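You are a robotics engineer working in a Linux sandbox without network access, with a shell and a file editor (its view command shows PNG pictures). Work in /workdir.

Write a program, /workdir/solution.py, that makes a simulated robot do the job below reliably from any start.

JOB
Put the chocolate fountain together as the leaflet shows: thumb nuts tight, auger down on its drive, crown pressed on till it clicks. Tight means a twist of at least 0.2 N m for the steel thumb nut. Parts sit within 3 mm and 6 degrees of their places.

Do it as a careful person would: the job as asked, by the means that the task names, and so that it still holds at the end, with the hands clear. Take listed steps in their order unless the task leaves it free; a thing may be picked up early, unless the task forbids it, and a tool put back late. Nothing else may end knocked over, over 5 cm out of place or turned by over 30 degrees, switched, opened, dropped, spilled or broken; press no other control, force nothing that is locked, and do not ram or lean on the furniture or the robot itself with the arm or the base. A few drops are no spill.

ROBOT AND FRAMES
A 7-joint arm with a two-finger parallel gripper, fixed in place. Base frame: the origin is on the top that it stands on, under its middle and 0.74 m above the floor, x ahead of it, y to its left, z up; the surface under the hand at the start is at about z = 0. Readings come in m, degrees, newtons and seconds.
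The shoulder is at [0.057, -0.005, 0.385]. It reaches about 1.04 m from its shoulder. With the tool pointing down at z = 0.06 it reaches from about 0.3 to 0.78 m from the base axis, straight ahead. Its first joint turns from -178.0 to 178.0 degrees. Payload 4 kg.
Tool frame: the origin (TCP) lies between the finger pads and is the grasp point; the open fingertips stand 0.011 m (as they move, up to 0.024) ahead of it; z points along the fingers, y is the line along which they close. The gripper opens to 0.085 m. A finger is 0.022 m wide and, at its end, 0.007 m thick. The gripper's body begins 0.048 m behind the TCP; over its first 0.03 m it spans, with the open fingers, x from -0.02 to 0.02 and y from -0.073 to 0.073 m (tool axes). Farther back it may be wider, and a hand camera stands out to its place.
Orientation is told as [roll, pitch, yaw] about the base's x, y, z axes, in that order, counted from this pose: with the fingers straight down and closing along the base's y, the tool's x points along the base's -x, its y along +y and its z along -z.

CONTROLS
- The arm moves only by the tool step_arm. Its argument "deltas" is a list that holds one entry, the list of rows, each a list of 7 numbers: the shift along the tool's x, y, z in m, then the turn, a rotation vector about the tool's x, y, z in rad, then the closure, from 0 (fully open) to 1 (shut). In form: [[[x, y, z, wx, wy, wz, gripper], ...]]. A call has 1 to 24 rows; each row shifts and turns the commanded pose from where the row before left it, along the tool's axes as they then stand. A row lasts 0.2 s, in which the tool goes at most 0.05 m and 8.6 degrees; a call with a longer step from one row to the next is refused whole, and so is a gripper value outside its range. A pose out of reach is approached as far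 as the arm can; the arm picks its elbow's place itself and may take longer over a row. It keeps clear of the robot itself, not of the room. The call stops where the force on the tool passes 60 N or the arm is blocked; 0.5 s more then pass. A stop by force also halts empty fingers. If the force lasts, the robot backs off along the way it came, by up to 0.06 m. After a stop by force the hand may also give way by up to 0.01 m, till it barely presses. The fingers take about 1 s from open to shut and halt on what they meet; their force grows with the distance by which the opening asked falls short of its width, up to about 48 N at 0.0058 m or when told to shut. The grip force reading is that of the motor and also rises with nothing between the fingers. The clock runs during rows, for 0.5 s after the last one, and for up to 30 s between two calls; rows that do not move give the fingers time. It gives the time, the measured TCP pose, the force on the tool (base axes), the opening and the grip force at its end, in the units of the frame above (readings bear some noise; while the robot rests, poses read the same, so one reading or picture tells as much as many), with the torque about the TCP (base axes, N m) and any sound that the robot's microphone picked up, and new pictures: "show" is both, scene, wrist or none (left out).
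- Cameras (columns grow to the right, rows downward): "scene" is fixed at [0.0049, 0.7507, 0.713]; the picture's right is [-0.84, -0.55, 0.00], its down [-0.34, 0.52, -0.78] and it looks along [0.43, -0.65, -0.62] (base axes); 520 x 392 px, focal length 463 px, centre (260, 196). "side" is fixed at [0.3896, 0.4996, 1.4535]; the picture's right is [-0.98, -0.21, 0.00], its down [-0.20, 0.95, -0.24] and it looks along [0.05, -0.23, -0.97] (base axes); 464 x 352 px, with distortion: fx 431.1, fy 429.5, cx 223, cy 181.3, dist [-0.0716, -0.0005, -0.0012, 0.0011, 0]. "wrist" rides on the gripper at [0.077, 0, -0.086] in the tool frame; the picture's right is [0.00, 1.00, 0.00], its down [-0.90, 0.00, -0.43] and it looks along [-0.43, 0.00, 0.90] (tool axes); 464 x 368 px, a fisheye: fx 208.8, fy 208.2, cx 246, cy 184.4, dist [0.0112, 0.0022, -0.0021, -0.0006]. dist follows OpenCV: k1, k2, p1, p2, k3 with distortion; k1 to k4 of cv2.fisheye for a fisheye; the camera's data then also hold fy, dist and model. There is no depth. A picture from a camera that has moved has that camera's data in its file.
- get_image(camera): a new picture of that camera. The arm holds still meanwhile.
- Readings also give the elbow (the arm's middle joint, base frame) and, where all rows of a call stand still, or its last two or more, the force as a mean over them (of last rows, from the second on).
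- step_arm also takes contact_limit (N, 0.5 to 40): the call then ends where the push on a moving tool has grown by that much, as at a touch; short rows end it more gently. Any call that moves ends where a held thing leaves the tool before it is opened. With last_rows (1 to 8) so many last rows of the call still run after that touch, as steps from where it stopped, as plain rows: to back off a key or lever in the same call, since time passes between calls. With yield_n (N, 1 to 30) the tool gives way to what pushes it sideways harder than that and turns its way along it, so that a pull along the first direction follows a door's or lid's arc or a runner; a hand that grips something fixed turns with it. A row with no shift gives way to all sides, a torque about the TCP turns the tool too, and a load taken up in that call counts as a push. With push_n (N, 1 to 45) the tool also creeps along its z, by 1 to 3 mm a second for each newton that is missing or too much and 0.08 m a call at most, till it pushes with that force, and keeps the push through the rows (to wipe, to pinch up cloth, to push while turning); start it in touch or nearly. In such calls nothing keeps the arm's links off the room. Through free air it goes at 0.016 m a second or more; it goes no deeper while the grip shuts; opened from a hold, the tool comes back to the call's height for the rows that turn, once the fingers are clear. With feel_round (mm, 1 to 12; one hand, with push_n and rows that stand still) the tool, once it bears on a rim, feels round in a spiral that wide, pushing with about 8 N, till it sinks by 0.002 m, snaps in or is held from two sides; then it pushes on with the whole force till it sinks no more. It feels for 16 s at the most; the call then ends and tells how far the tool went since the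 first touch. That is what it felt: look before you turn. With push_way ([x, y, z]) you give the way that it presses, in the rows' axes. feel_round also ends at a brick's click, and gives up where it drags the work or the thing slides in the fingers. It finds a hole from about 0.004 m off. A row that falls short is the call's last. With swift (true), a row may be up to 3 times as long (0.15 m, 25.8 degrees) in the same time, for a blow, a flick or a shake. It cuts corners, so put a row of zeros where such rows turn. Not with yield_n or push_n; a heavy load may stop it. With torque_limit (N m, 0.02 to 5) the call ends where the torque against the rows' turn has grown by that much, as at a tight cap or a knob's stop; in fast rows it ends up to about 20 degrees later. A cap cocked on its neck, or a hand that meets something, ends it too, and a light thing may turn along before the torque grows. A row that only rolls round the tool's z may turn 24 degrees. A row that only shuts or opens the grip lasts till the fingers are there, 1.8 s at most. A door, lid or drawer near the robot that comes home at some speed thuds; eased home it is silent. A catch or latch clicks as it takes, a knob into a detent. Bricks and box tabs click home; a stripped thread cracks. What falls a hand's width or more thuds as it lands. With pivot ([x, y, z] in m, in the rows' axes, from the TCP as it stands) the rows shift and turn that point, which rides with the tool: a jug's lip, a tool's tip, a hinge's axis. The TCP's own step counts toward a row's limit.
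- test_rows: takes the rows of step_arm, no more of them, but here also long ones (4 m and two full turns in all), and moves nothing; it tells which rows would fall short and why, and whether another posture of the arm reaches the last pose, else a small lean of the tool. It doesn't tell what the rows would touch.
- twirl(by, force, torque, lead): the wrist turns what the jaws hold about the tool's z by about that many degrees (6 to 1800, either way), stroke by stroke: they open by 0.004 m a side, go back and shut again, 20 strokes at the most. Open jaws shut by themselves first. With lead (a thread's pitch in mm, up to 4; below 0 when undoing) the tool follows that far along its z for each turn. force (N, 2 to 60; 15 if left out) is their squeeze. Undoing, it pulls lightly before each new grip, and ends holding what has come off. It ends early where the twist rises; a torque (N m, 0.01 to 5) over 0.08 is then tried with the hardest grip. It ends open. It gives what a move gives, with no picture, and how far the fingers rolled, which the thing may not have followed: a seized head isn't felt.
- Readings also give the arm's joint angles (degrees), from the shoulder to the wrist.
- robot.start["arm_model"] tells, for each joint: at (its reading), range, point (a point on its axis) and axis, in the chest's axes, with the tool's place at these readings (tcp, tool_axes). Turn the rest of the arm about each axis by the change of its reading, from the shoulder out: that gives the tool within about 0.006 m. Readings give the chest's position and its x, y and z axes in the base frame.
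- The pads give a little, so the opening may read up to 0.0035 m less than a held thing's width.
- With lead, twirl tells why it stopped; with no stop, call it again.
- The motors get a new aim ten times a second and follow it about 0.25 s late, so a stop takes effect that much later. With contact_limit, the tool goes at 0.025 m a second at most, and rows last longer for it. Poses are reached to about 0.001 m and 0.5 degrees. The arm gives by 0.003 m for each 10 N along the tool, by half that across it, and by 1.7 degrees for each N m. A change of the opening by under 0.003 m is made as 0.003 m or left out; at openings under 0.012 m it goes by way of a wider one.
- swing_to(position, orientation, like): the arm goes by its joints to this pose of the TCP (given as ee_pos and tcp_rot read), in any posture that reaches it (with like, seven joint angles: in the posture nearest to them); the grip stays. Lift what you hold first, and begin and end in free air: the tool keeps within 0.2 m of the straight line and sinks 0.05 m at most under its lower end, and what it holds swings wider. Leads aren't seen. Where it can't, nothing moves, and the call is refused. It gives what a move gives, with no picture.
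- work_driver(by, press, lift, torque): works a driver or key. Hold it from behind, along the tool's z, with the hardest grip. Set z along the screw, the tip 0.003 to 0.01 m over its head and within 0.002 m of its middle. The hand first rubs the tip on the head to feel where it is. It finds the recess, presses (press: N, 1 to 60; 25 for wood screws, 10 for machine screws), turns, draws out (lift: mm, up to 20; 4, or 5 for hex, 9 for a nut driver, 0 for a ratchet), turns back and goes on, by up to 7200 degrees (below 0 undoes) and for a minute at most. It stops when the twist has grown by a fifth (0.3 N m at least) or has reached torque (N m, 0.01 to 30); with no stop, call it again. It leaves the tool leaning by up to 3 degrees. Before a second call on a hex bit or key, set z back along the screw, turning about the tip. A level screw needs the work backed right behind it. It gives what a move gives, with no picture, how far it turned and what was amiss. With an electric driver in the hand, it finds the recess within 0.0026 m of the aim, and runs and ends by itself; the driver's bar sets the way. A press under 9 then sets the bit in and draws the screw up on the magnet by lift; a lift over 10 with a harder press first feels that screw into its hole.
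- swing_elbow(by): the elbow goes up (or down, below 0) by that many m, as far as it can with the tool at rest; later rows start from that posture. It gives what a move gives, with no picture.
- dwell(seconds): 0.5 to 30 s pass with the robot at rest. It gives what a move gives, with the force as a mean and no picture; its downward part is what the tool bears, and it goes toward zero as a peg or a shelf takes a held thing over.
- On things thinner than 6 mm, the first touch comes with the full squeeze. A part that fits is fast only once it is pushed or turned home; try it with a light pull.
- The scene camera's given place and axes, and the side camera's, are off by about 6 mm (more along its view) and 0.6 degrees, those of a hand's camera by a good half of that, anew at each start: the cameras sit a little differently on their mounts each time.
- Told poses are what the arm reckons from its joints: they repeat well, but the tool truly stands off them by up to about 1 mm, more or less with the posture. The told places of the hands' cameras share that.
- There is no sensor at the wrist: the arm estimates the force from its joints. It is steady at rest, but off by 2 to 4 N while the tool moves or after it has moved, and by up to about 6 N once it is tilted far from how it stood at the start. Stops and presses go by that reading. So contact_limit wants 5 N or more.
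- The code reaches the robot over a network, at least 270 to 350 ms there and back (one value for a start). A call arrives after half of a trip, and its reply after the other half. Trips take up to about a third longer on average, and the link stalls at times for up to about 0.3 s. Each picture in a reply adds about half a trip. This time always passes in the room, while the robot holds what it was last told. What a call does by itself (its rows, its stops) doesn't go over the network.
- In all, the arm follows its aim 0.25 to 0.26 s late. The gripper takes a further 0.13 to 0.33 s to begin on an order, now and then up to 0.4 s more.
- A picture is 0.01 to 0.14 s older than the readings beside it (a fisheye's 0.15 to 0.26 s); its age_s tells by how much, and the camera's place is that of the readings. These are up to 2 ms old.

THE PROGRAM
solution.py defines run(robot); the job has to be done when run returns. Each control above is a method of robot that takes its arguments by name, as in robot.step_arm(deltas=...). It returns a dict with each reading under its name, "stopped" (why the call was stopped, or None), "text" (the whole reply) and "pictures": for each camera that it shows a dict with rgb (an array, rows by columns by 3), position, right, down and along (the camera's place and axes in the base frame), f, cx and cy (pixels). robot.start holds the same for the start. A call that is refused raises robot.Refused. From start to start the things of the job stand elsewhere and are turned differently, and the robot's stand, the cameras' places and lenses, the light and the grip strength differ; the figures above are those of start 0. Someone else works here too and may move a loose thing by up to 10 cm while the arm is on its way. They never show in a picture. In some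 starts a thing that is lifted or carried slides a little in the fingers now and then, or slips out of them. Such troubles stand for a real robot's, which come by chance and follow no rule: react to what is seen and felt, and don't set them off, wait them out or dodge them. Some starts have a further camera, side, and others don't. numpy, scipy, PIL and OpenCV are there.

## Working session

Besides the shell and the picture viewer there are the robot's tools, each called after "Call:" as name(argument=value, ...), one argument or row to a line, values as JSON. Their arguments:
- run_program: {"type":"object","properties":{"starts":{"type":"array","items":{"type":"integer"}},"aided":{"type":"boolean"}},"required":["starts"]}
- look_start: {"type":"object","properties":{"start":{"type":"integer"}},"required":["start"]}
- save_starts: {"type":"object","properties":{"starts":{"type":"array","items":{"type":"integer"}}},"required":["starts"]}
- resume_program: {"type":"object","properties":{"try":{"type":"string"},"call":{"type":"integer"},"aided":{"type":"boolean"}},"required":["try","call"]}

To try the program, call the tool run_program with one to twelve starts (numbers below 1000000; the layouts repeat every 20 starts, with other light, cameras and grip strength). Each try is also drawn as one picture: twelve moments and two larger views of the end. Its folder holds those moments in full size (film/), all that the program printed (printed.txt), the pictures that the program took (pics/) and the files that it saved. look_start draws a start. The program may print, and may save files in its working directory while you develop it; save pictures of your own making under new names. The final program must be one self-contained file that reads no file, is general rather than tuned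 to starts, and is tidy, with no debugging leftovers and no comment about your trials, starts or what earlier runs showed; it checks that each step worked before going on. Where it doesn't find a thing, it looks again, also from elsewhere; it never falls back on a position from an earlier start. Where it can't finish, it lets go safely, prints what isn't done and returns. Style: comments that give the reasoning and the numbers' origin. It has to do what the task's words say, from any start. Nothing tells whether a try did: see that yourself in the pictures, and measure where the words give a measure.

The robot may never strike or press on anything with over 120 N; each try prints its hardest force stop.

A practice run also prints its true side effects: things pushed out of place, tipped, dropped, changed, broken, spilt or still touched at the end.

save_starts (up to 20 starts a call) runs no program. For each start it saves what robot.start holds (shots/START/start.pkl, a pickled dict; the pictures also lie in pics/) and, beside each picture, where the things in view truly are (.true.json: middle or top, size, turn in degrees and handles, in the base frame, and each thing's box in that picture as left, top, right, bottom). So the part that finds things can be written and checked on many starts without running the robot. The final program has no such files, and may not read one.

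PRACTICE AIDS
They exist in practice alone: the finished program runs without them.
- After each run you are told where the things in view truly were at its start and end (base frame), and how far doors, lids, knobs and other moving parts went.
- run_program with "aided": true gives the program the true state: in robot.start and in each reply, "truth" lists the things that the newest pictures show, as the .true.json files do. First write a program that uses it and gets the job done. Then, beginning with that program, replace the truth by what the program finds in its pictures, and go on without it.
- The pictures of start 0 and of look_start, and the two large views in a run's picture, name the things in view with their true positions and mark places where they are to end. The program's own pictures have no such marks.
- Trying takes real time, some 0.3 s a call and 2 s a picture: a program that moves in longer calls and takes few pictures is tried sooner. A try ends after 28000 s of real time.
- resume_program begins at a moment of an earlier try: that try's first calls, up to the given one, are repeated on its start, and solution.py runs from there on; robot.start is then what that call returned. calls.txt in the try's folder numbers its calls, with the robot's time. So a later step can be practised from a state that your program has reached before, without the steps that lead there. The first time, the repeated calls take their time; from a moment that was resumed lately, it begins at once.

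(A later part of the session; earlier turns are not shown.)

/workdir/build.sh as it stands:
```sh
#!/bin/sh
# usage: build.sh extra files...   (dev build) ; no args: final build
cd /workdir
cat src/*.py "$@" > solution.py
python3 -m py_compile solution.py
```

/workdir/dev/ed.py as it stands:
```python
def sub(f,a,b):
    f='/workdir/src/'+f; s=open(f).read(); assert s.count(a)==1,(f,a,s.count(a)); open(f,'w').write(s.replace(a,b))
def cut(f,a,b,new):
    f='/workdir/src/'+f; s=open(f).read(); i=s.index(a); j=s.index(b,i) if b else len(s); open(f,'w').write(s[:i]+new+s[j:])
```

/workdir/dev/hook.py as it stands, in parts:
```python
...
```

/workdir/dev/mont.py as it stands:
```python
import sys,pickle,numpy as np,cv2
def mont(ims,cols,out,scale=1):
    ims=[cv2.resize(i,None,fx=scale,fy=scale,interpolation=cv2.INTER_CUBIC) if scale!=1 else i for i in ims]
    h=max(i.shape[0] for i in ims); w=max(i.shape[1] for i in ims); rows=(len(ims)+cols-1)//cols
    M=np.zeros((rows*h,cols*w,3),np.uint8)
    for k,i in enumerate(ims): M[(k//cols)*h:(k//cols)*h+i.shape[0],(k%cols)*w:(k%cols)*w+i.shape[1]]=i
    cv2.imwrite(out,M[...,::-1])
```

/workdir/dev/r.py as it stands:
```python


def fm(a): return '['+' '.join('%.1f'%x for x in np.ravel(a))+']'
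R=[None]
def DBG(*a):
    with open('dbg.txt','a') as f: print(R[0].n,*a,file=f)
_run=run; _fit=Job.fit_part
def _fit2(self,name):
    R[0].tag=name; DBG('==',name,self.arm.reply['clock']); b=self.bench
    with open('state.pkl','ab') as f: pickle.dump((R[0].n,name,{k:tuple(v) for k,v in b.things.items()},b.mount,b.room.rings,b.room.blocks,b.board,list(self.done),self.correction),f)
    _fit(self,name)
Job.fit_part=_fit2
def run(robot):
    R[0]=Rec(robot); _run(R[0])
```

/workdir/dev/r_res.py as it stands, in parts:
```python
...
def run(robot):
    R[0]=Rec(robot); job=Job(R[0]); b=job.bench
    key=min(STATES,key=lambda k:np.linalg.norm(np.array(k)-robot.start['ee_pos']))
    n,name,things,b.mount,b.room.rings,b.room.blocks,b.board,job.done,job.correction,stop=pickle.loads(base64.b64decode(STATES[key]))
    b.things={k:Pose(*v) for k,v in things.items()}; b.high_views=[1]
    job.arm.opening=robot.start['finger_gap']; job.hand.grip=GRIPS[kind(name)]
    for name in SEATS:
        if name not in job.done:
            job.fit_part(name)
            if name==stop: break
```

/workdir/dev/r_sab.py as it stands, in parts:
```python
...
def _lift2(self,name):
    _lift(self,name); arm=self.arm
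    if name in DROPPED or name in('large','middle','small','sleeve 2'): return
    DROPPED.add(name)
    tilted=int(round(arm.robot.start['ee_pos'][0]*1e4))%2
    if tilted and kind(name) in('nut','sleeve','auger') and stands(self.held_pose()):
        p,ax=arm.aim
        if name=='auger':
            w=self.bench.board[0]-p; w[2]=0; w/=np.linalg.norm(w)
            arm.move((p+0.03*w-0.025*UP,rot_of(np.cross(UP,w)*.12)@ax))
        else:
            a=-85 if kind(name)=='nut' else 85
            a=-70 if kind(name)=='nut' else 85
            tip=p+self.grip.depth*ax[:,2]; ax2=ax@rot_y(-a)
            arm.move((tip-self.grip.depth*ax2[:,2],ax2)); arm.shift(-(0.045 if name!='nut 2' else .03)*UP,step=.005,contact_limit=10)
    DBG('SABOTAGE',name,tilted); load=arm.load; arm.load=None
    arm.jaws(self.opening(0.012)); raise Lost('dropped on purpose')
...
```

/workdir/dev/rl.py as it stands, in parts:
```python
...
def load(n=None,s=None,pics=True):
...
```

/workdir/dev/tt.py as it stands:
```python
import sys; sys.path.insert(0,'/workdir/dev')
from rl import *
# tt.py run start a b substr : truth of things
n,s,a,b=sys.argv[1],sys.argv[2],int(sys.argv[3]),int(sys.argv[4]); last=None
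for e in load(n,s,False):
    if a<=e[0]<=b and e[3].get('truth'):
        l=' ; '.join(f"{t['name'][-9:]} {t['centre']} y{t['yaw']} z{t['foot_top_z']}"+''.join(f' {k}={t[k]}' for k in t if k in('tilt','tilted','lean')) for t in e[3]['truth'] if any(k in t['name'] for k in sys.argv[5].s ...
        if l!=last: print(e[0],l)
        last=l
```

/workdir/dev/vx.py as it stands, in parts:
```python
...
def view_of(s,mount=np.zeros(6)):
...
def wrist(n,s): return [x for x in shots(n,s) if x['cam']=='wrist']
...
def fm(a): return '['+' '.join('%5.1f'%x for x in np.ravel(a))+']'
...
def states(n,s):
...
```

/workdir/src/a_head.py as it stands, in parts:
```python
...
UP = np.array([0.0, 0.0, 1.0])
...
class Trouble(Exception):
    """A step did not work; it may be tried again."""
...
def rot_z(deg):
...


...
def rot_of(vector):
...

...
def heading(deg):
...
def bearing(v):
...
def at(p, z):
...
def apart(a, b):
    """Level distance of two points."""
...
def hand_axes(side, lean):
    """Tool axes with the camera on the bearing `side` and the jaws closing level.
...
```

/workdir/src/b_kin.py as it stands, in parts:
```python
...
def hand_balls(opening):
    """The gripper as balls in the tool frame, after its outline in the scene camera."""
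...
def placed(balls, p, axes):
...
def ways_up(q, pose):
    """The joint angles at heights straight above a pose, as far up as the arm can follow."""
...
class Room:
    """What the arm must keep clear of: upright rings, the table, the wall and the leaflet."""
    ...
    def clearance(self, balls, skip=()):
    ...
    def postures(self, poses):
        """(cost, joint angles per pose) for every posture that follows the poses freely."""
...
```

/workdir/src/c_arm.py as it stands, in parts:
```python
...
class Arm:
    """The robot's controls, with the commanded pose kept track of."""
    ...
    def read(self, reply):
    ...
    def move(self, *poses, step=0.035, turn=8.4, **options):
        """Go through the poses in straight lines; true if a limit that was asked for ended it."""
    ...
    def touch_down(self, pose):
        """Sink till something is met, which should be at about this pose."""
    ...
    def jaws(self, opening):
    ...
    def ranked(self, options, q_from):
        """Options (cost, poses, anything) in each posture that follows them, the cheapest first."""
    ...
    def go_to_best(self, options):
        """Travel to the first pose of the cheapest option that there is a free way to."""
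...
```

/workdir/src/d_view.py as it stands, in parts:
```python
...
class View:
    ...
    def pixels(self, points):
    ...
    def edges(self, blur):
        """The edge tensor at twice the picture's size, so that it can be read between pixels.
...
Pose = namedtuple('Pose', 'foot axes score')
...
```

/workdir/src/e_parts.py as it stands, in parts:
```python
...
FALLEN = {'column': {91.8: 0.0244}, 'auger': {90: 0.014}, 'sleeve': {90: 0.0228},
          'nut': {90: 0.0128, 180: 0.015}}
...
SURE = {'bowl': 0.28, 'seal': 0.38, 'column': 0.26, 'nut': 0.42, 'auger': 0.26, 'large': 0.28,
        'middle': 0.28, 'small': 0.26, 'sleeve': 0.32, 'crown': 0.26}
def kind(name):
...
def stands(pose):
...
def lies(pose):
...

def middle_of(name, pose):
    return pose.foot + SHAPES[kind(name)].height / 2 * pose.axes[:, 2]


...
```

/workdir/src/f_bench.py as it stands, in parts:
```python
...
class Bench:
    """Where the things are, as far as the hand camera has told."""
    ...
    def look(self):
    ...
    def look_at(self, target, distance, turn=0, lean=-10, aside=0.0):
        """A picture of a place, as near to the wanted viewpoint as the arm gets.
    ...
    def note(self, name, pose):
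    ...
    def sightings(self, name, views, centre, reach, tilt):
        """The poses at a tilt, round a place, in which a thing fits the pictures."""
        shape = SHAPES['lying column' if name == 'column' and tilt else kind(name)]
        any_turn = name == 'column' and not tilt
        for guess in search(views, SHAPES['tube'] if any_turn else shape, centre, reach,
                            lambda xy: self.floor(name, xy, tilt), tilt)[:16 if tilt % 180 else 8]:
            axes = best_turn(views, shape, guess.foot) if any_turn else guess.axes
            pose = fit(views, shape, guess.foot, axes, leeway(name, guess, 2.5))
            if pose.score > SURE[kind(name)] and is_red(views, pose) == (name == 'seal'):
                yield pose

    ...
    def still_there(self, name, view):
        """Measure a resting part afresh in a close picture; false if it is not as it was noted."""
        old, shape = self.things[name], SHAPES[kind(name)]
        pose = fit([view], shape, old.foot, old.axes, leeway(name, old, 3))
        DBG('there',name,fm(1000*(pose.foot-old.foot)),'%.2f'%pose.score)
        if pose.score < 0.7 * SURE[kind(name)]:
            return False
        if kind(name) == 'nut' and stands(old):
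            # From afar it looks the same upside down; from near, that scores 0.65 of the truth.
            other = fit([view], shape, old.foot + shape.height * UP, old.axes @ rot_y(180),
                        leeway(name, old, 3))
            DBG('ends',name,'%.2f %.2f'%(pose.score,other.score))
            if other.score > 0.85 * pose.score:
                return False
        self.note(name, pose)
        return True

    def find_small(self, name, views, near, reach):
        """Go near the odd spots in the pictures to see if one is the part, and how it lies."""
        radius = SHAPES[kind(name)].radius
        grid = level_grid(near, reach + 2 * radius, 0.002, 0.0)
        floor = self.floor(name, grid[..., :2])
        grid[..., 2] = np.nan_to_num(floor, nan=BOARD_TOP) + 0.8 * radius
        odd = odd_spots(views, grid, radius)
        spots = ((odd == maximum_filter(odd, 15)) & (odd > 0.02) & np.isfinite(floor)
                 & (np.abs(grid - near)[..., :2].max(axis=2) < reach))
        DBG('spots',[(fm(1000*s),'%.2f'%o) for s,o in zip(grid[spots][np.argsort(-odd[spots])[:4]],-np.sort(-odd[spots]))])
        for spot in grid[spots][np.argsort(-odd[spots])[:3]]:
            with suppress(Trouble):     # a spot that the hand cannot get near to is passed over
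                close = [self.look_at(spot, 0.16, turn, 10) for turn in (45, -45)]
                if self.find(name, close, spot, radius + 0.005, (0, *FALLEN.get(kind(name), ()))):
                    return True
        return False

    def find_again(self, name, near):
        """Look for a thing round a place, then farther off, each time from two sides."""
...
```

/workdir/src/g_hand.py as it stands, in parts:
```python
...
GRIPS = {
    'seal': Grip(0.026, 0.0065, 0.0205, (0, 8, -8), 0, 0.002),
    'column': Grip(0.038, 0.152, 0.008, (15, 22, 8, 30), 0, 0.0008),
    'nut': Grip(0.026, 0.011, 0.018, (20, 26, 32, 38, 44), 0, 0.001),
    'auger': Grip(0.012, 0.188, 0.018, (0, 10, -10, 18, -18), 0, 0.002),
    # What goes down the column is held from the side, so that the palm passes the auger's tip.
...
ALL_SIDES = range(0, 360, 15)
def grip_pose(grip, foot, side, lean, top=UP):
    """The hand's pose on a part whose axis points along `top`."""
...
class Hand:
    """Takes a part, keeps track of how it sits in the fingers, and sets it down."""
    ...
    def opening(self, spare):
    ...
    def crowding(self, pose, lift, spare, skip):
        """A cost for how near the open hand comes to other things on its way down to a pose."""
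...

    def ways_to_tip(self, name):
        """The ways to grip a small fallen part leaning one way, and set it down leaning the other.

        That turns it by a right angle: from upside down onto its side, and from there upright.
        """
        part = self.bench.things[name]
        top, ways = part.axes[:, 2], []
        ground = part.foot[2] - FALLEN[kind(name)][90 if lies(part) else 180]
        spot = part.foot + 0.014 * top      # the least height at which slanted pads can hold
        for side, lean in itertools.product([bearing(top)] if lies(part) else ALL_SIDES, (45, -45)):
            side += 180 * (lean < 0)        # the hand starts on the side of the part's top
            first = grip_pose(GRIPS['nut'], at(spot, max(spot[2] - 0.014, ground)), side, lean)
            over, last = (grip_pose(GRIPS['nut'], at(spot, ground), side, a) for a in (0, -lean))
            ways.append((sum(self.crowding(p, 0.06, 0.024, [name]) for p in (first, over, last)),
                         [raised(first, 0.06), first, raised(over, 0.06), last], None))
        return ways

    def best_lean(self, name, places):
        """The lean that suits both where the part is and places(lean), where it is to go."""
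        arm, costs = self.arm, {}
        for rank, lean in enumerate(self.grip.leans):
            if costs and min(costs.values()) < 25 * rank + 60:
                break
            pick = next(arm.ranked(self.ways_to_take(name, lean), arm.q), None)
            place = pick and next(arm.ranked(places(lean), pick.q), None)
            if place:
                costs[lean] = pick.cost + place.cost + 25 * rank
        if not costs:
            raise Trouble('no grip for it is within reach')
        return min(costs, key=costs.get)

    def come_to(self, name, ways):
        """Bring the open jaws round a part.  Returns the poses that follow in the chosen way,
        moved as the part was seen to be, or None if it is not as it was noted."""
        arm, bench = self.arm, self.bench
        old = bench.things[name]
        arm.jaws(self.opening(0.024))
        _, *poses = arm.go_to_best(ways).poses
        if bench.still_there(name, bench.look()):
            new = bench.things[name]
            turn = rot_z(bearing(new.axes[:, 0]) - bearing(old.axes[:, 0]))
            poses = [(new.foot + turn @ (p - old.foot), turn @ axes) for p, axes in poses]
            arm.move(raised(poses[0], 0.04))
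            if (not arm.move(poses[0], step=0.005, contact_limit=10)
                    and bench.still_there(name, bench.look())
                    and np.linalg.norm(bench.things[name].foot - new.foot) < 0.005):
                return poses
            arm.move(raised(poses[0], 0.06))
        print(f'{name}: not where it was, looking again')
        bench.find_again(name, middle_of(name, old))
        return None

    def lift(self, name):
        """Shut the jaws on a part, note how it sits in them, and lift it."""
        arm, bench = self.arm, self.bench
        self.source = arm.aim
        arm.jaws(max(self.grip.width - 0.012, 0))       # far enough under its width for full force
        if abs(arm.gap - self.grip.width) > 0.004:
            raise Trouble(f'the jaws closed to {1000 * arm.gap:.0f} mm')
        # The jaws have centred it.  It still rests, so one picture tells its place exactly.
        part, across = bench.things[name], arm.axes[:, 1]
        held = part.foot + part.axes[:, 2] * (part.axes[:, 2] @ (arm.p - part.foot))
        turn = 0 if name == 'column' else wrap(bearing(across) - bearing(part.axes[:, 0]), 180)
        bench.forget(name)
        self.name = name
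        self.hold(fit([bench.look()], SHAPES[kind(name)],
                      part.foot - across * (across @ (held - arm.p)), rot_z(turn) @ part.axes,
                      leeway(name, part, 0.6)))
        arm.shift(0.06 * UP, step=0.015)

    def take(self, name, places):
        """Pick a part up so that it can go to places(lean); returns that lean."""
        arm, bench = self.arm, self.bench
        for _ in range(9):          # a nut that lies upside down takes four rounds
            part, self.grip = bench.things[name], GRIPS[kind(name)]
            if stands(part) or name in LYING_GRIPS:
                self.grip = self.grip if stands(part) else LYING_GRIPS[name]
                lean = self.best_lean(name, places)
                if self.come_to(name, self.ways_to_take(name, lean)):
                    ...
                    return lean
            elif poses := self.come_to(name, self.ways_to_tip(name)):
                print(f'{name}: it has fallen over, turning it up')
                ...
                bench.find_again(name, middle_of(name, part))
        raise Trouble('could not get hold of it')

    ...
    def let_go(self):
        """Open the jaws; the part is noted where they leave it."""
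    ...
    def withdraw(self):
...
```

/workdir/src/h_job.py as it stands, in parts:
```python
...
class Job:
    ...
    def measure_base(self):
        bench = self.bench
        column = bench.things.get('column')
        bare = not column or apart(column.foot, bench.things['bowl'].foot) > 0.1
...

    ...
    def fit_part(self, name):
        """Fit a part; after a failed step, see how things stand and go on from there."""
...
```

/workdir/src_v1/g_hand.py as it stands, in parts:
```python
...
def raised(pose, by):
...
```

View /workdir/v/a.png

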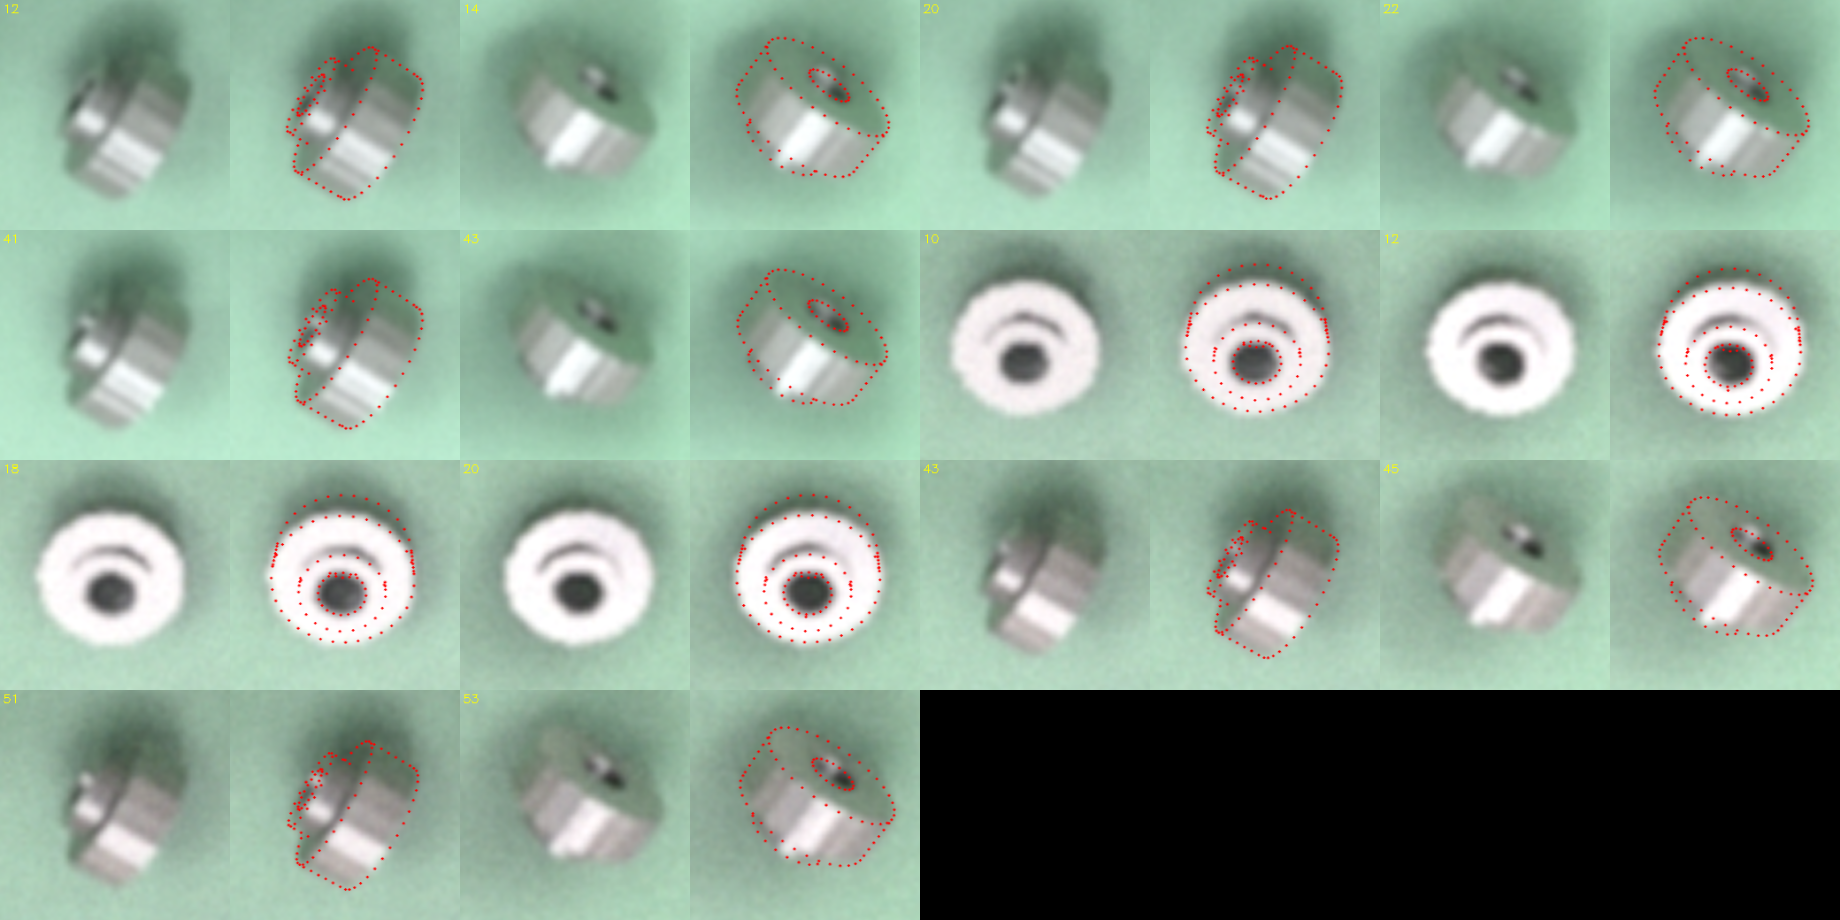

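```bash
cd /workdir && cat > dev/t1.py <<'E'
from vx import *
import time
SURE['nut']=0.05
class A: room=Room()
for run,s in ((24,40),(25,46)):
    st=states(23,s)[-1]; W={x['n']:x for x in wrist(run,s)}
    b=Bench(A); b.mount=st[3]; b.board=st[6]; b.things={k:Pose(*v) for k,v in st[2].items() if k!='nut 2'}; b.high_views=[1]
    spots=[];k=0
    for l in open(f'/workdir/runs/{run:03d}_start{s}/dbg.txt'):
        n,w,*r=l.split(' ',2); n=int(n)
        if w=='spots': spots=[np.array([float(x) for x in a.strip('[]').split()])/1000 for a,_ in eval(r[0])]
        if w=='find' and n<(105 if s==40 else 115):
            N=sorted(m for m in W if m<=n)[-2:]; V=[view_of(W[m],b.mount) for m in N]
            sp=min(spots,key=lambda p:np.linalg.norm(V[1].pixels(p)-[246,155]))
            t=[t for t in V[0].truth if t['k']=='nut' and t['tilt']>45]
            real=t and apart(t[0]['centre'],sp)<.02; t0=time.time()
            out=[max([p.score for p in b.sightings('nut 2',V,sp,.0182,tilt)],default=0) for tilt in (0,90,180)]
            print(s,n,t[0]['tilt'] if real else 'none',fm(1000*sp),['%.2f'%x for x in out],'%.0fs'%(time.time()-t0))
E
cd dev && python3 t1.py | cut -c1-300
```

```text
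40 14 90 [311.6 349.7  30.6] ['0.25', '0.31', '0.24'] 2s
40 22 90 [311.6 349.7  30.6] ['0.24', '0.30', '0.22'] 2s
40 43 90 [313.5 352.9  30.6] ['0.24', '0.30', '0.21'] 2s
40 51 90 [313.5 348.9  30.6] ['0.24', '0.31', '0.21'] 2s
40 59 none [131.5 280.9  30.6] ['0.15', '0.22', '0.18'] 2s
40 81 90 [313.5 350.9  30.6] ['0.24', '0.32', '0.23'] 2s
40 89 90 [313.5 348.9  30.6] ['0.25', '0.32', '0.24'] 2s
40 94 none [131.5 280.9  30.6] ['0.21', '0.25', '0.20'] 2s
40 101 none [433.5  18.9  70.6] ['0.23', '0.32', '0.21'] 3s
46 12 180 [318.2 357.8  30.6] ['0.39', '0.23', '0.37'] 2s
46 20 180 [318.2 355.8  30.6] ['0.42', '0.25', '0.49'] 2s
46 45 90 [311.9 360.1  30.6] ['0.19', '0.30', '0.19'] 2s
46 53 90 [311.9 360.1  30.6] ['0.18', '0.29', '0.18'] 3s
46 59 none [415.9 526.1  10.6] ['0.17', '0.14', '0.13'] 3s
46 64 none [ 71.9 236.1  10.6] ['0.16', '0.28', '0.13'] 3s
46 86 90 [316.3 363.5  30.6] ['0.19', '0.28', '0.19'] 2s
46 94 90 [312.3 361.5  30.6] ['0.20', '0.28', '0.18'] 2s
46 102 none [476.3 197.5  70.6] ['0.16', '0.25', '0.13'] 3s
46 112 none [416.3 159.5  70.6] ['0.14', '0.30', '0.15'] 3s
```

```bash
cd /workdir && cat > /tmp/e1.py <<'E'
exec(open('/workdir/dev/ed.py').read())
sub('e_parts.py','''def middle_of(''','''def sure(name, pose):
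    """The score that a part reaches at least; a fallen nut mirrors the ground, which hides edges."""
    return SURE[kind(name)] * (0.55 if kind(name) == 'nut' and not stands(pose) else 1)


def middle_of(''')
sub('f_bench.py','''            if pose.score > SURE[kind(name)] and is_red''','''            if pose.score > sure(name, pose) and is_red''')
sub('f_bench.py','''        if pose.score < 0.7 * SURE[kind(name)]:
            return False''','''        if pose.score < 0.7 * sure(name, pose):
            return False''')
sub('f_bench.py','self.look_at(spot, 0.16, turn, 10) for turn in (45, -45)','self.look_at(spot, 0.16, turn, 30) for turn in (45, -45)')
E
python3 /tmp/e1.py; cat > /tmp/p.py <<'E'
s=open('/workdir/dev/r_res.py').read()
s=s.replace("""            job.fit_part(name)
""","""            try: job.fit_part(name)
            except (Trouble,Stop) as e: print('END',e); return
""")+'''
class Stop(Exception): pass
_fh=Job.free_hand; NT=[0]
def _fh2(self):
    NT[0]+=1
    if NT[0]>MAX_TROUBLE: raise Stop('too many troubles')
    _fh(self)
Job.free_hand=_fh2; MAX_TROUBLE=0
'''
open('/workdir/dev/r_res.py','w').write(s)
E
python3 /tmp/p.py; ./build.sh dev/hook.py dev/r.py dev/_states.py dev/r_res.py
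```

```text
(no output)
```

Call:
resume_program(
  try="023_start46",
  call=256,
  aided=true,
)

```text
start 46: the program ran to its end; ended at 703 s after 42 calls; force stops 0; side effects: none; picture: runs/026_start46/film.png
truly, at the start (base frame, m): chocolate fountain base middle [0.458, 0.157, 0.047], turned 33.0 degrees; shaft seal middle [0.343, 0.316, 0.024], turned 131.0 degrees; fountain column middle [0.165, 0.224, 0.105], turned 131.0 degrees; fountain auger middle [0.084, 0.319, 0.104], turned 131.0 degrees; large fountain tier middle [0.685, -0.141, 0.025], turned 139.0 degrees; spacer sleeve middle [0.273, 0.259, 0.032], turned 131.0 degrees; middle fountain tier middle [0.663, 0.014, 0.025], turned 139.0 degrees; spacer sleeve middle [0.216, 0.326, 0.032], turned 131.0 degrees; small fountain tier middle [0.799, -0.032, 0.025], turned 139.0 degrees; fountain crown middle [0.158, 0.393, 0.034], turned 131.0 degrees; steel thumb nut middle [0.291, 0.377, 0.028], turned 131.0 degrees; steel thumb nut middle [0.239, 0.438, 0.028], turned 131.0 degrees; fountain tray middle [0.69, -0.056, 0.006], turned 139.0 degrees
truly, at the end (base frame, m): chocolate fountain base middle [0.458, 0.157, 0.047], turned 33.0 degrees; shaft seal middle [0.459, 0.158, 0.064], turned 95.0 degrees; fountain column middle [0.459, 0.158, 0.157], turned 33.0 degrees; fountain auger middle [0.084, 0.319, 0.104], turned 131.0 degrees; large fountain tier middle [0.685, -0.141, 0.025], turned 139.0 degrees; spacer sleeve middle [0.273, 0.259, 0.032], turned 131.0 degrees; middle fountain tier middle [0.663, 0.014, 0.025], turned 139.0 degrees; spacer sleeve middle [0.216, 0.326, 0.032], turned 131.0 degrees; small fountain tier middle [0.799, -0.032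, 0.025], turned 139.0 degrees; fountain crown middle [0.158, 0.393, 0.034], turned 131.0 degrees; steel thumb nut middle [0.312, 0.359, 0.033], turned 61.0 degrees; steel thumb nut middle [0.502, 0.186, 0.083], turned 135.0 degrees; fountain parts board middle [0.208, 0.32, 0.01], turned 131.0 degrees
nut 2: not where it was, looking again
nut 2: it has fallen over, turning it up
nut 2: the arm finds no way there
END too many troubles
```

```bash
cd /workdir; cat runs/026_start46/dbg.txt | cut -c1-220; python3 dev/p.py 26 46 18 42 30 | cut -c1-190; python3 dev/tt.py 26 46 18 42 thumb | cut -c1-170
```

```text
0 == nut 2 593.1
3 there nut 2 [-0.9 -1.6 0.0] 0.05
8 spots [('[318.2 355.8 30.6]', '0.16')]
13 find nut 2 [(180, -90, 0.47), (90, -97, 0.24)]
13 found nut 2 [318.5 356.7 35.0] [0.0 -0.0 -1.0] 0.47
20 there nut 2 [-0.8 0.5 0.0] 0.61
23 there nut 2 [-0.2 -0.1 0.0] 0.35
36 spots [('[312.1 360.3 30.6]', '0.20')]
41 find nut 2 [(90, 152, 0.31)]
41 found nut 2 [318.7 357.1 32.2] [-0.9 0.5 -0.0] 0.31
42 TROUBLE the arm finds no way there
18 swing   t644.5 p[0.3075, 0.363, 0.2569] r[0.3, -45.0, -30.2] F[-1.1, -0.6, 1.3] M[0.0, -0.04, 0.17] g0.05 0.1 
19 step_ 5  t646.3 p[0.3076, 0.3634, 0.1063] r[0.3, -45.2, -30.2] F[0.0, -1.1, 0.7] M[0.2, 0.06, 0.02] g0.05 0.1 
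20 get_image
21 step_ 1  t647.9 p[0.3066, 0.364, 0.0862] r[0.1, -45.1, -30.1] F[0.7, -0.7, 1.5] M[0.22, 0.13, 0.2] g0.05 0.0 
22 step_ 9 {'contact_limit': 10} t650.5 p[0.307, 0.3635, 0.0462] r[0.1, -45.1, -30.1] F[-1.6, -0.9, 0.6] M[0.11, -0.16, 0.16] g0.05 0.1 
23 get_image
24 step_ 1  t653.0 p[0.3068, 0.3638, 0.0467] r[0.2, -45.0, -30.1] F[-1.5, -0.6, 0.8] M[0.12, -0.17, 0.17] g0.0253 50.6 
25 get_image
26 step_ 5  t655.4 p[0.3065, 0.363, 0.1062] r[0.2, -45.0, -30.1] F[-1.3, -0.6, 0.5] M[0.15, -0.01, 0.09] g0.0253 51.1 
27 step_ 16  t659.4 p[0.3291, 0.3513, 0.0871] r[0.1, 45.3, -30.0] F[0.0, 1.9, 0.6] M[-0.06, -0.14, 0.16] g0.0253 50.8 
28 step_ 4 {'contact_limit': 12} t661.1 p[0.3288, 0.3505, 0.0681] r[0.1, 45.1, -30.0] F[2.4, 3.4, 0.9] M[-0.14, 0.14, 0.56] g0.0253 50.5 
29 step_ 14 {'contact_limit': 7} t664.8 p[0.3289, 0.3509, 0.0472] r[0.1, 45.1, -30.0] F[-0.3, 0.0, 1.4] M[0.14, -0.32, -0.09] g0.0253 51.0 stopped in row 14: the force o
30 step_ 1  t666.2 p[0.3289, 0.3509, 0.0471] r[0.1, 45.1, -30.0] F[-0.7, 0.2, 0.8] M[0.13, -0.33, -0.09] g0.042 0.0 
31 step_ 6  t668.2 p[0.3474, 0.3394, 0.0984] r[0.1, 45.1, -30.0] F[0.4, 1.5, -2.5] M[0.32, 0.31, 0.21] g0.042 0.0 
32 swing   t672.0 p[0.3331, 0.3729, 0.2196] r[0.0, 10.1, 48.2] F[1.6, -1.4, -0.7] M[0.3, 0.03, 0.05] g0.042 0.1 
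33 get_image
34 swing   t678.0 p[0.3337, 0.6847, 0.3643] r[-7.5, 58.2, -100.3] F[-1.1, 1.2, 1.6] M[0.08, -0.12, 0.01] g0.042 0.1 
35 swing   t683.2 p[0.3085, 0.3757, 0.2193] r[0.0, 10.1, 118.4] F[0.1, 1.0, 0.4] M[0.0, -0.02, -0.13] g0.042 0.1 
36 get_image
37 swing   t690.0 p[0.3129, 0.3516, 0.1025] r[0.2, -29.7, 94.1] F[2.3, -0.6, 2.3] M[0.11, 0.13, 0.14] g0.042 0.0 
38 get_image
39 swing   t696.6 p[0.3193, 0.3612, 0.1329] r[0.2, -18.0, 3.9] F[1.0, 0.5, 2.0] M[-0.06, 0.01, 0.05] g0.042 0.1 
40 step_ 1  t697.7 p[0.3193, 0.3608, 0.1024] r[0.1, -18.0, 3.9] F[0.8, 0.3, 0.9] M[0.09, 0.17, 0.04] g0.042 0.0 
41 get_image
42 step_ 1  t702.8 p[0.3192, 0.3608, 0.1025] r[0.1, -18.0, 3.9] F[1.3, 0.7, 0.7] M[0.04, 0.2, 0.03] g0.05 0.1 
18 thumb nut [0.318, 0.356, 0.028] y-14.0 z[0.02, 0.035] tilt=180 ; thumb nut [0.502, 0.186, 0.083] y135.0 z[0.076, 0.091] tilt=0
24 thumb nut [0.319, 0.356, 0.028] y-11.0 z[0.02, 0.035] tilt=179 ; thumb nut [0.502, 0.186, 0.083] y135.0 z[0.076, 0.091] tilt=0
26 thumb nut [0.319, 0.355, 0.087] y-11.0 z[0.079, 0.095] tilt=179 ; thumb nut [0.502, 0.186, 0.083] y135.0 z[0.076, 0.091] tilt=0
27 thumb nut [0.312, 0.36, 0.073] y62.0 z[0.055, 0.09] tilt=90 ; thumb nut [0.502, 0.186, 0.083] y135.0 z[0.076, 0.091] tilt=0
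28 thumb nut [0.312, 0.36, 0.054] y61.0 z[0.037, 0.071] tilt=90 ; thumb nut [0.502, 0.186, 0.083] y135.0 z[0.076, 0.091] tilt=0
29 thumb nut [0.312, 0.36, 0.033] y61.0 z[0.016, 0.05] tilt=90 ; thumb nut [0.502, 0.186, 0.083] y135.0 z[0.076, 0.091] tilt=0
30 thumb nut [0.312, 0.359, 0.033] y61.0 z[0.015, 0.05] tilt=90 ; thumb nut [0.502, 0.186, 0.083] y135.0 z[0.076, 0.091] tilt=0
```

```bash
cd /workdir && cat > dev/t1.py <<'E'
from vx import *
st=states(23,46)[-1]
L=[e for e in load(26,46,False) if 'ee_pos' in e[3]]
class Rb: start=L[-1][3]
arm=Arm(Rb,Room()); b=Bench(arm); h=Hand(b)
b.room.rings=st[4]; b.room.blocks=st[5]; b.board=st[6]; b.things={k:Pose(*v) for k,v in st[2].items()}
ax=rot_z(152+90)@rot_of([np.pi/2,0,0]); print(fm(ax[:,2]))
b.note('nut 2',Pose(np.array([.3187,.3571,.0322]),ax,.3)); h.grip=GRIPS['nut']
W=h.ways_to_tip('nut 2')
for c,poses,_ in W:
    print(c,[ (round(k),fm(q[0])) for k,q in b.room.postures(poses)])
    for p in poses:
        hb=placed(hand_balls(.05),*p); print(fm(1000*p[0]),{k:round(1000*b.room.clearance(hb,[x for x in [*b.room.rings,*b.room.blocks,'table'] if x!=k] if k in b.room.rings else [x for x in [*b.room.rings,*b.room.blocks,'table'] if x!=k and x!='stand'])) for k in [*b.room.rings,*b.room.blocks] if b.room.rings.get(k,1)})
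print(list(ways_up(arm.q,arm.aim)))
E
cd dev && python3 t1.py | cut -c1-330
```

```text
[ -0.9   0.5   0.0]
inf [(9, '[ 73.6  58.4 -17.5 100.3  62.3  67.8  17.1]')]
[295.1 369.6 105.8] {'stand': 163, 'bowl': 133, 'sleeve 1': 72, 'sleeve 2': 65, 'auger': 78, 'crown': 52, 'nut 2': 45, 'large': 547, 'middle': 436, 'small': 581, 'leaflet': 373, 'seal': 227, 'column': 214, 'nut 1': 238, 'board': 65}
[295.1 369.6  45.8] {'stand': 155, 'bowl': 133, 'sleeve 1': 50, 'sleeve 2': 14, 'auger': 78, 'crown': -2, 'nut 2': 12, 'large': 540, 'middle': 428, 'small': 574, 'leaflet': 372, 'seal': 225, 'column': 219, 'nut 1': 241, 'board': 5}
[306.3 363.7 108.4] {'stand': 189, 'bowl': 128, 'sleeve 1': 71, 'sleeve 2': 66, 'auger': 143, 'crown': 114, 'nut 2': 47, 'large': 535, 'middle': 427, 'small': 560, 'leaflet': 350, 'seal': 223, 'column': 178, 'nut 1': 219, 'board': 68}
[317.6 357.7  45.8] {'stand': 203, 'bowl': 26, 'sleeve 1': 33, 'sleeve 2': 48, 'auger': 189, 'crown': 108, 'nut 2': 12, 'large': 393, 'middle': 291, 'small': 391, 'leaflet': 308, 'seal': 120, 'column': 42, 'nut 1': 101, 'board': 5}
inf [(54, '[ 73.6  58.4 -17.5 100.3  62.3  67.8 -162.9]')]
[295.1 369.6 105.8] {'stand': 163, 'bowl': 133, 'sleeve 1': 72, 'sleeve 2': 65, 'auger': 105, 'crown': 80, 'nut 2': 45, 'large': 547, 'middle': 436, 'small': 581, 'leaflet': 373, 'seal': 227, 'column': 214, 'nut 1': 238, 'board': 65}
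[295.1 369.6  45.8] {'stand': 155, 'bowl': 133, 'sleeve 1': 50, 'sleeve 2': 14, 'auger': 88, 'crown': 23, 'nut 2': 12, 'large': 540, 'middle': 428, 'small': 574, 'leaflet': 372, 'seal': 225, 'column': 219, 'nut 1': 241, 'board': 5}
[306.3 363.7 108.4] {'stand': 189, 'bowl': 122, 'sleeve 1': 71, 'sleeve 2': 66, 'auger': 164, 'crown': 114, 'nut 2': 47, 'large': 504, 'middle': 395, 'small': 523, 'leaflet': 350, 'seal': 203, 'column': 143, 'nut 1': 188, 'board': 68}
[317.6 357.7  45.8] {'stand': 203, 'bowl': 0, 'sleeve 1': 33, 'sleeve 2': 48, 'auger': 189, 'crown': 108, 'nut 2': 12, 'large': 385, 'middle': 269, 'small': 391, 'leaflet': 297, 'seal': 77, 'column': 42, 'nut 1': 60, 'board': 5}
[0, 0.03, 0.06, 0.1, 0.15, 0.21, 0.28]
```

```bash
cd /workdir && cat > /tmp/e1.py <<'E'
exec(open('/workdir/dev/ed.py').read())
cut('g_hand.py','    def ways_to_tip(','    def best_lean(','''    def ways_to_tip(self, name, part):
        """The ways to grip a small fallen part, each with the lean at which to set it down again.

        A right angle between the two leans turns it from upside down onto its side, and from
        there upright.  Where the hand has no room for that, it only gets a better heading.
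        """
        top, ways = part.axes[:, 2], []
        ground = part.foot[2] - FALLEN[kind(name)][90 if lies(part) else 180]
        spot = part.foot + 0.014 * top      # the least height at which slanted pads can hold
        spot = at(spot, max(spot[2] - 0.014, ground))
        for lean, after in ((-55, 35), (-45, 45), (45, -45), (35, -55), (0, 0))[:4 + lies(part)]:
            # The hand starts on the side of the part's top.
            for side in [bearing(top) + 180 * (lean < 0)] if lies(part) else ALL_SIDES:
                pose = grip_pose(GRIPS['nut'], spot, side, lean)
                ways.append((self.crowding(pose, 0.06, 0.024, [name]) + 400 * (lean == after),
                             [raised(pose, 0.06), pose], (after, at(spot, ground))))
        return ways

    def tip(self, lean, spot):
        """Set the held part down on a spot at this lean, so that it is easy to take up again."""
        arm, name, ways = self.arm, self.name, []
        for side in ALL_SIDES:
            axes = hand_axes(side, lean)
            part = Pose(spot, axes @ self.part.axes, 1)
            cost = 0
            if lies(part):
                part = part._replace(foot=spot + FALLEN[kind(name)][90] * UP)
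                then = next(arm.ranked(self.ways_to_tip(name, part), arm.q), None)
                cost = then.cost if then else np.inf
            pose = (part.foot - axes @ self.part.foot, axes)
            ways.append((cost + self.crowding(pose, 0.06, 0.016, []), [raised(pose, 0.06), pose],
                         None))
        arm.touch_down(arm.go_to_best(ways).poses[1])
        self.let_go()
        self.withdraw()

''')
cut('g_hand.py','    def come_to(','    def lift(','''    def come_to(self, name, ways):
        """Bring the open jaws round a part.  Returns the way taken, or None if the part is not
        as it was noted."""
        arm, bench = self.arm, self.bench
        old = bench.things[name]
        arm.jaws(self.opening(0.024))
        way = arm.go_to_best(ways)
        if bench.still_there(name, bench.look()):
            new, (p, axes) = bench.things[name], way.poses[1]
            turn = rot_z(bearing(new.axes[:, 0]) - bearing(old.axes[:, 0]))
            pose = (new.foot + turn @ (p - old.foot), turn @ axes)
            arm.move(raised(pose, 0.04))
            if (not arm.move(pose, step=0.005, contact_limit=10)
                    and bench.still_there(name, bench.look())
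                    and np.linalg.norm(bench.things[name].foot - new.foot) < 0.005):
                return way
            arm.move(raised(pose, 0.06))
        print(f'{name}: not as it was, looking again')
        bench.find_again(name, middle_of(name, old))
        return None

''')
cut('g_hand.py','            elif poses := self.come_to','        raise Trouble(\'could not get hold','''            elif way := self.come_to(name, self.ways_to_tip(name, part)):
                print(f'{name}: it has fallen over, turning it up')
                self.lift(name)
                self.tip(*way.extra)
                bench.find_again(name, part.foot)
''')
sub('g_hand.py','''        arm, bench = self.arm, self.bench
        for _ in range(9):''','''        bench = self.bench
        for _ in range(9):''')
E
python3 /tmp/e1.py; ./build.sh dev/hook.py dev/r.py dev/_states.py dev/r_res.py; cat > dev/t1.py <<'E'
from vx import *
import time
st=states(23,46)[-1]
L=[e for e in load(26,46,False) if 'ee_pos' in e[3]]
class Rb: start=L[-1][3]
arm=Arm(Rb,Room()); b=Bench(arm); h=Hand(b)
b.room.rings=st[4]; b.room.blocks=st[5]; b.board=st[6]; b.things={k:Pose(*v) for k,v in st[2].items()}
h.grip=GRIPS['nut']
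for hd in range(0,360,30):
    ax=rot_z(hd+90)@rot_of([np.pi/2,0,0])
    b.note('nut 2',Pose(np.array([.3187,.3571,.0322]),ax,.3)); t=time.time()
    W=h.ways_to_tip('nut 2',b.things['nut 2']); w=next(arm.ranked(W,arm.q),None)
    print(hd,[round(c) if c<1e9 else '-' for c,_,_ in W],w and (round(w.cost),w.extra[0]),'%.2f'%(time.time()-t))
E
cd dev && python3 t1.py
```

```text
0 [0, 0, 0, 0, 400] (60, -55) 0.04
30 [0, 0, 0, 0, 400] (67, -55) 0.04
60 [0, 0, 0, 0, 400] (76, -55) 0.04
90 [0, 0, 0, 0, 400] (76, -55) 0.04
120 [0, 0, 0, 0, 400] (44, -55) 0.04
150 [13, 0, '-', 0, 400] (68, -55) 0.04
180 ['-', '-', '-', 0, 400] (108, -55) 0.02
210 [12, 0, 0, 0, 400] (102, -55) 0.03
240 [20, 0, 0, 0, 400] (456, 0) 0.03
270 [7, 0, '-', 0, 400] (53, -55) 0.04
300 ['-', '-', '-', '-', 400] (452, 0) 0.03
330 ['-', 22, '-', '-', 400] (140, 45) 0.03
```

Call:
resume_program(
  try="023_start46",
  call=256,
  aided=true,
)

```text
start 46: the program ran to its end; ended at 1069 s after 168 calls; force stops 0; side effects: none; picture: runs/027_start46/film.png
truly, at the start (base frame, m): chocolate fountain base middle [0.458, 0.157, 0.047], turned 33.0 degrees; shaft seal middle [0.343, 0.316, 0.024], turned 131.0 degrees; fountain column middle [0.165, 0.224, 0.105], turned 131.0 degrees; fountain auger middle [0.084, 0.319, 0.104], turned 131.0 degrees; large fountain tier middle [0.685, -0.141, 0.025], turned 139.0 degrees; spacer sleeve middle [0.273, 0.259, 0.032], turned 131.0 degrees; middle fountain tier middle [0.663, 0.014, 0.025], turned 139.0 degrees; spacer sleeve middle [0.216, 0.326, 0.032], turned 131.0 degrees; small fountain tier middle [0.799, -0.032, 0.025], turned 139.0 degrees; fountain crown middle [0.158, 0.393, 0.034], turned 131.0 degrees;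 steel thumb nut middle [0.291, 0.377, 0.028], turned 131.0 degrees; steel thumb nut middle [0.239, 0.438, 0.028], turned 131.0 degrees; fountain tray middle [0.69, -0.056, 0.006], turned 139.0 degrees
truly, at the end (base frame, m): chocolate fountain base middle [0.458, 0.157, 0.047], turned 33.0 degrees; fountain column middle [0.459, 0.158, 0.157], turned 33.0 degrees; fountain auger middle [0.084, 0.319, 0.104], turned 131.0 degrees; large fountain tier middle [0.685, -0.141, 0.025], turned 139.0 degrees; spacer sleeve middle [0.273, 0.259, 0.032], turned 131.0 degrees; middle fountain tier middle [0.663, 0.014, 0.025], turned 139.0 degrees; spacer sleeve middle [0.216, 0.326, 0.032], turned 131.0 degrees; small fountain tier middle [0.799, -0.032, 0.025], turned 139.0 degrees; fountain crown middle [0.158, 0.393, 0.034], turned 131.0 degrees; steel thumb nut middle [0.414, 0.129, 0.083], turned 150.0 degrees; steel thumb nut middle [0.502, 0.185, 0.083], turned 136.0 degrees; fountain parts board middle [0.208, 0.32, 0.01], turned 131.0 degrees; fountain tray middle [0.69, -0.056, 0.006], turned 139.0 degrees; fountain leaflet middle [0.403, -0.255, 0.133], turned 128.0 degrees
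nut 2: not as it was, looking again
nut 2: it has fallen over, turning it up
nut 2: it has fallen over, turning it up
```

```bash
cd /workdir; sed -i "s/name in('large','middle','small','sleeve 2')/name in('seal','column','nut 2','middle','sleeve 2') or not stands(self.held_pose())/" dev/r_sab.py && cat >> dev/r_sab.py <<'E'
class Stop(Exception): pass
_fh=Job.free_hand; NT={}
def _fh2(self):
    NT[R[0].tag]=NT.get(R[0].tag,0)+1
    if NT[R[0].tag]==4: raise Stop('too many troubles')
    _fh(self)
Job.free_hand=_fh2
_run2=run
def run(robot):
    try: _run2(robot)
    except Stop as e: print('END',e)
E
./build.sh dev/hook.py dev/r.py dev/r_sab.py
```

```text
(no output)
```

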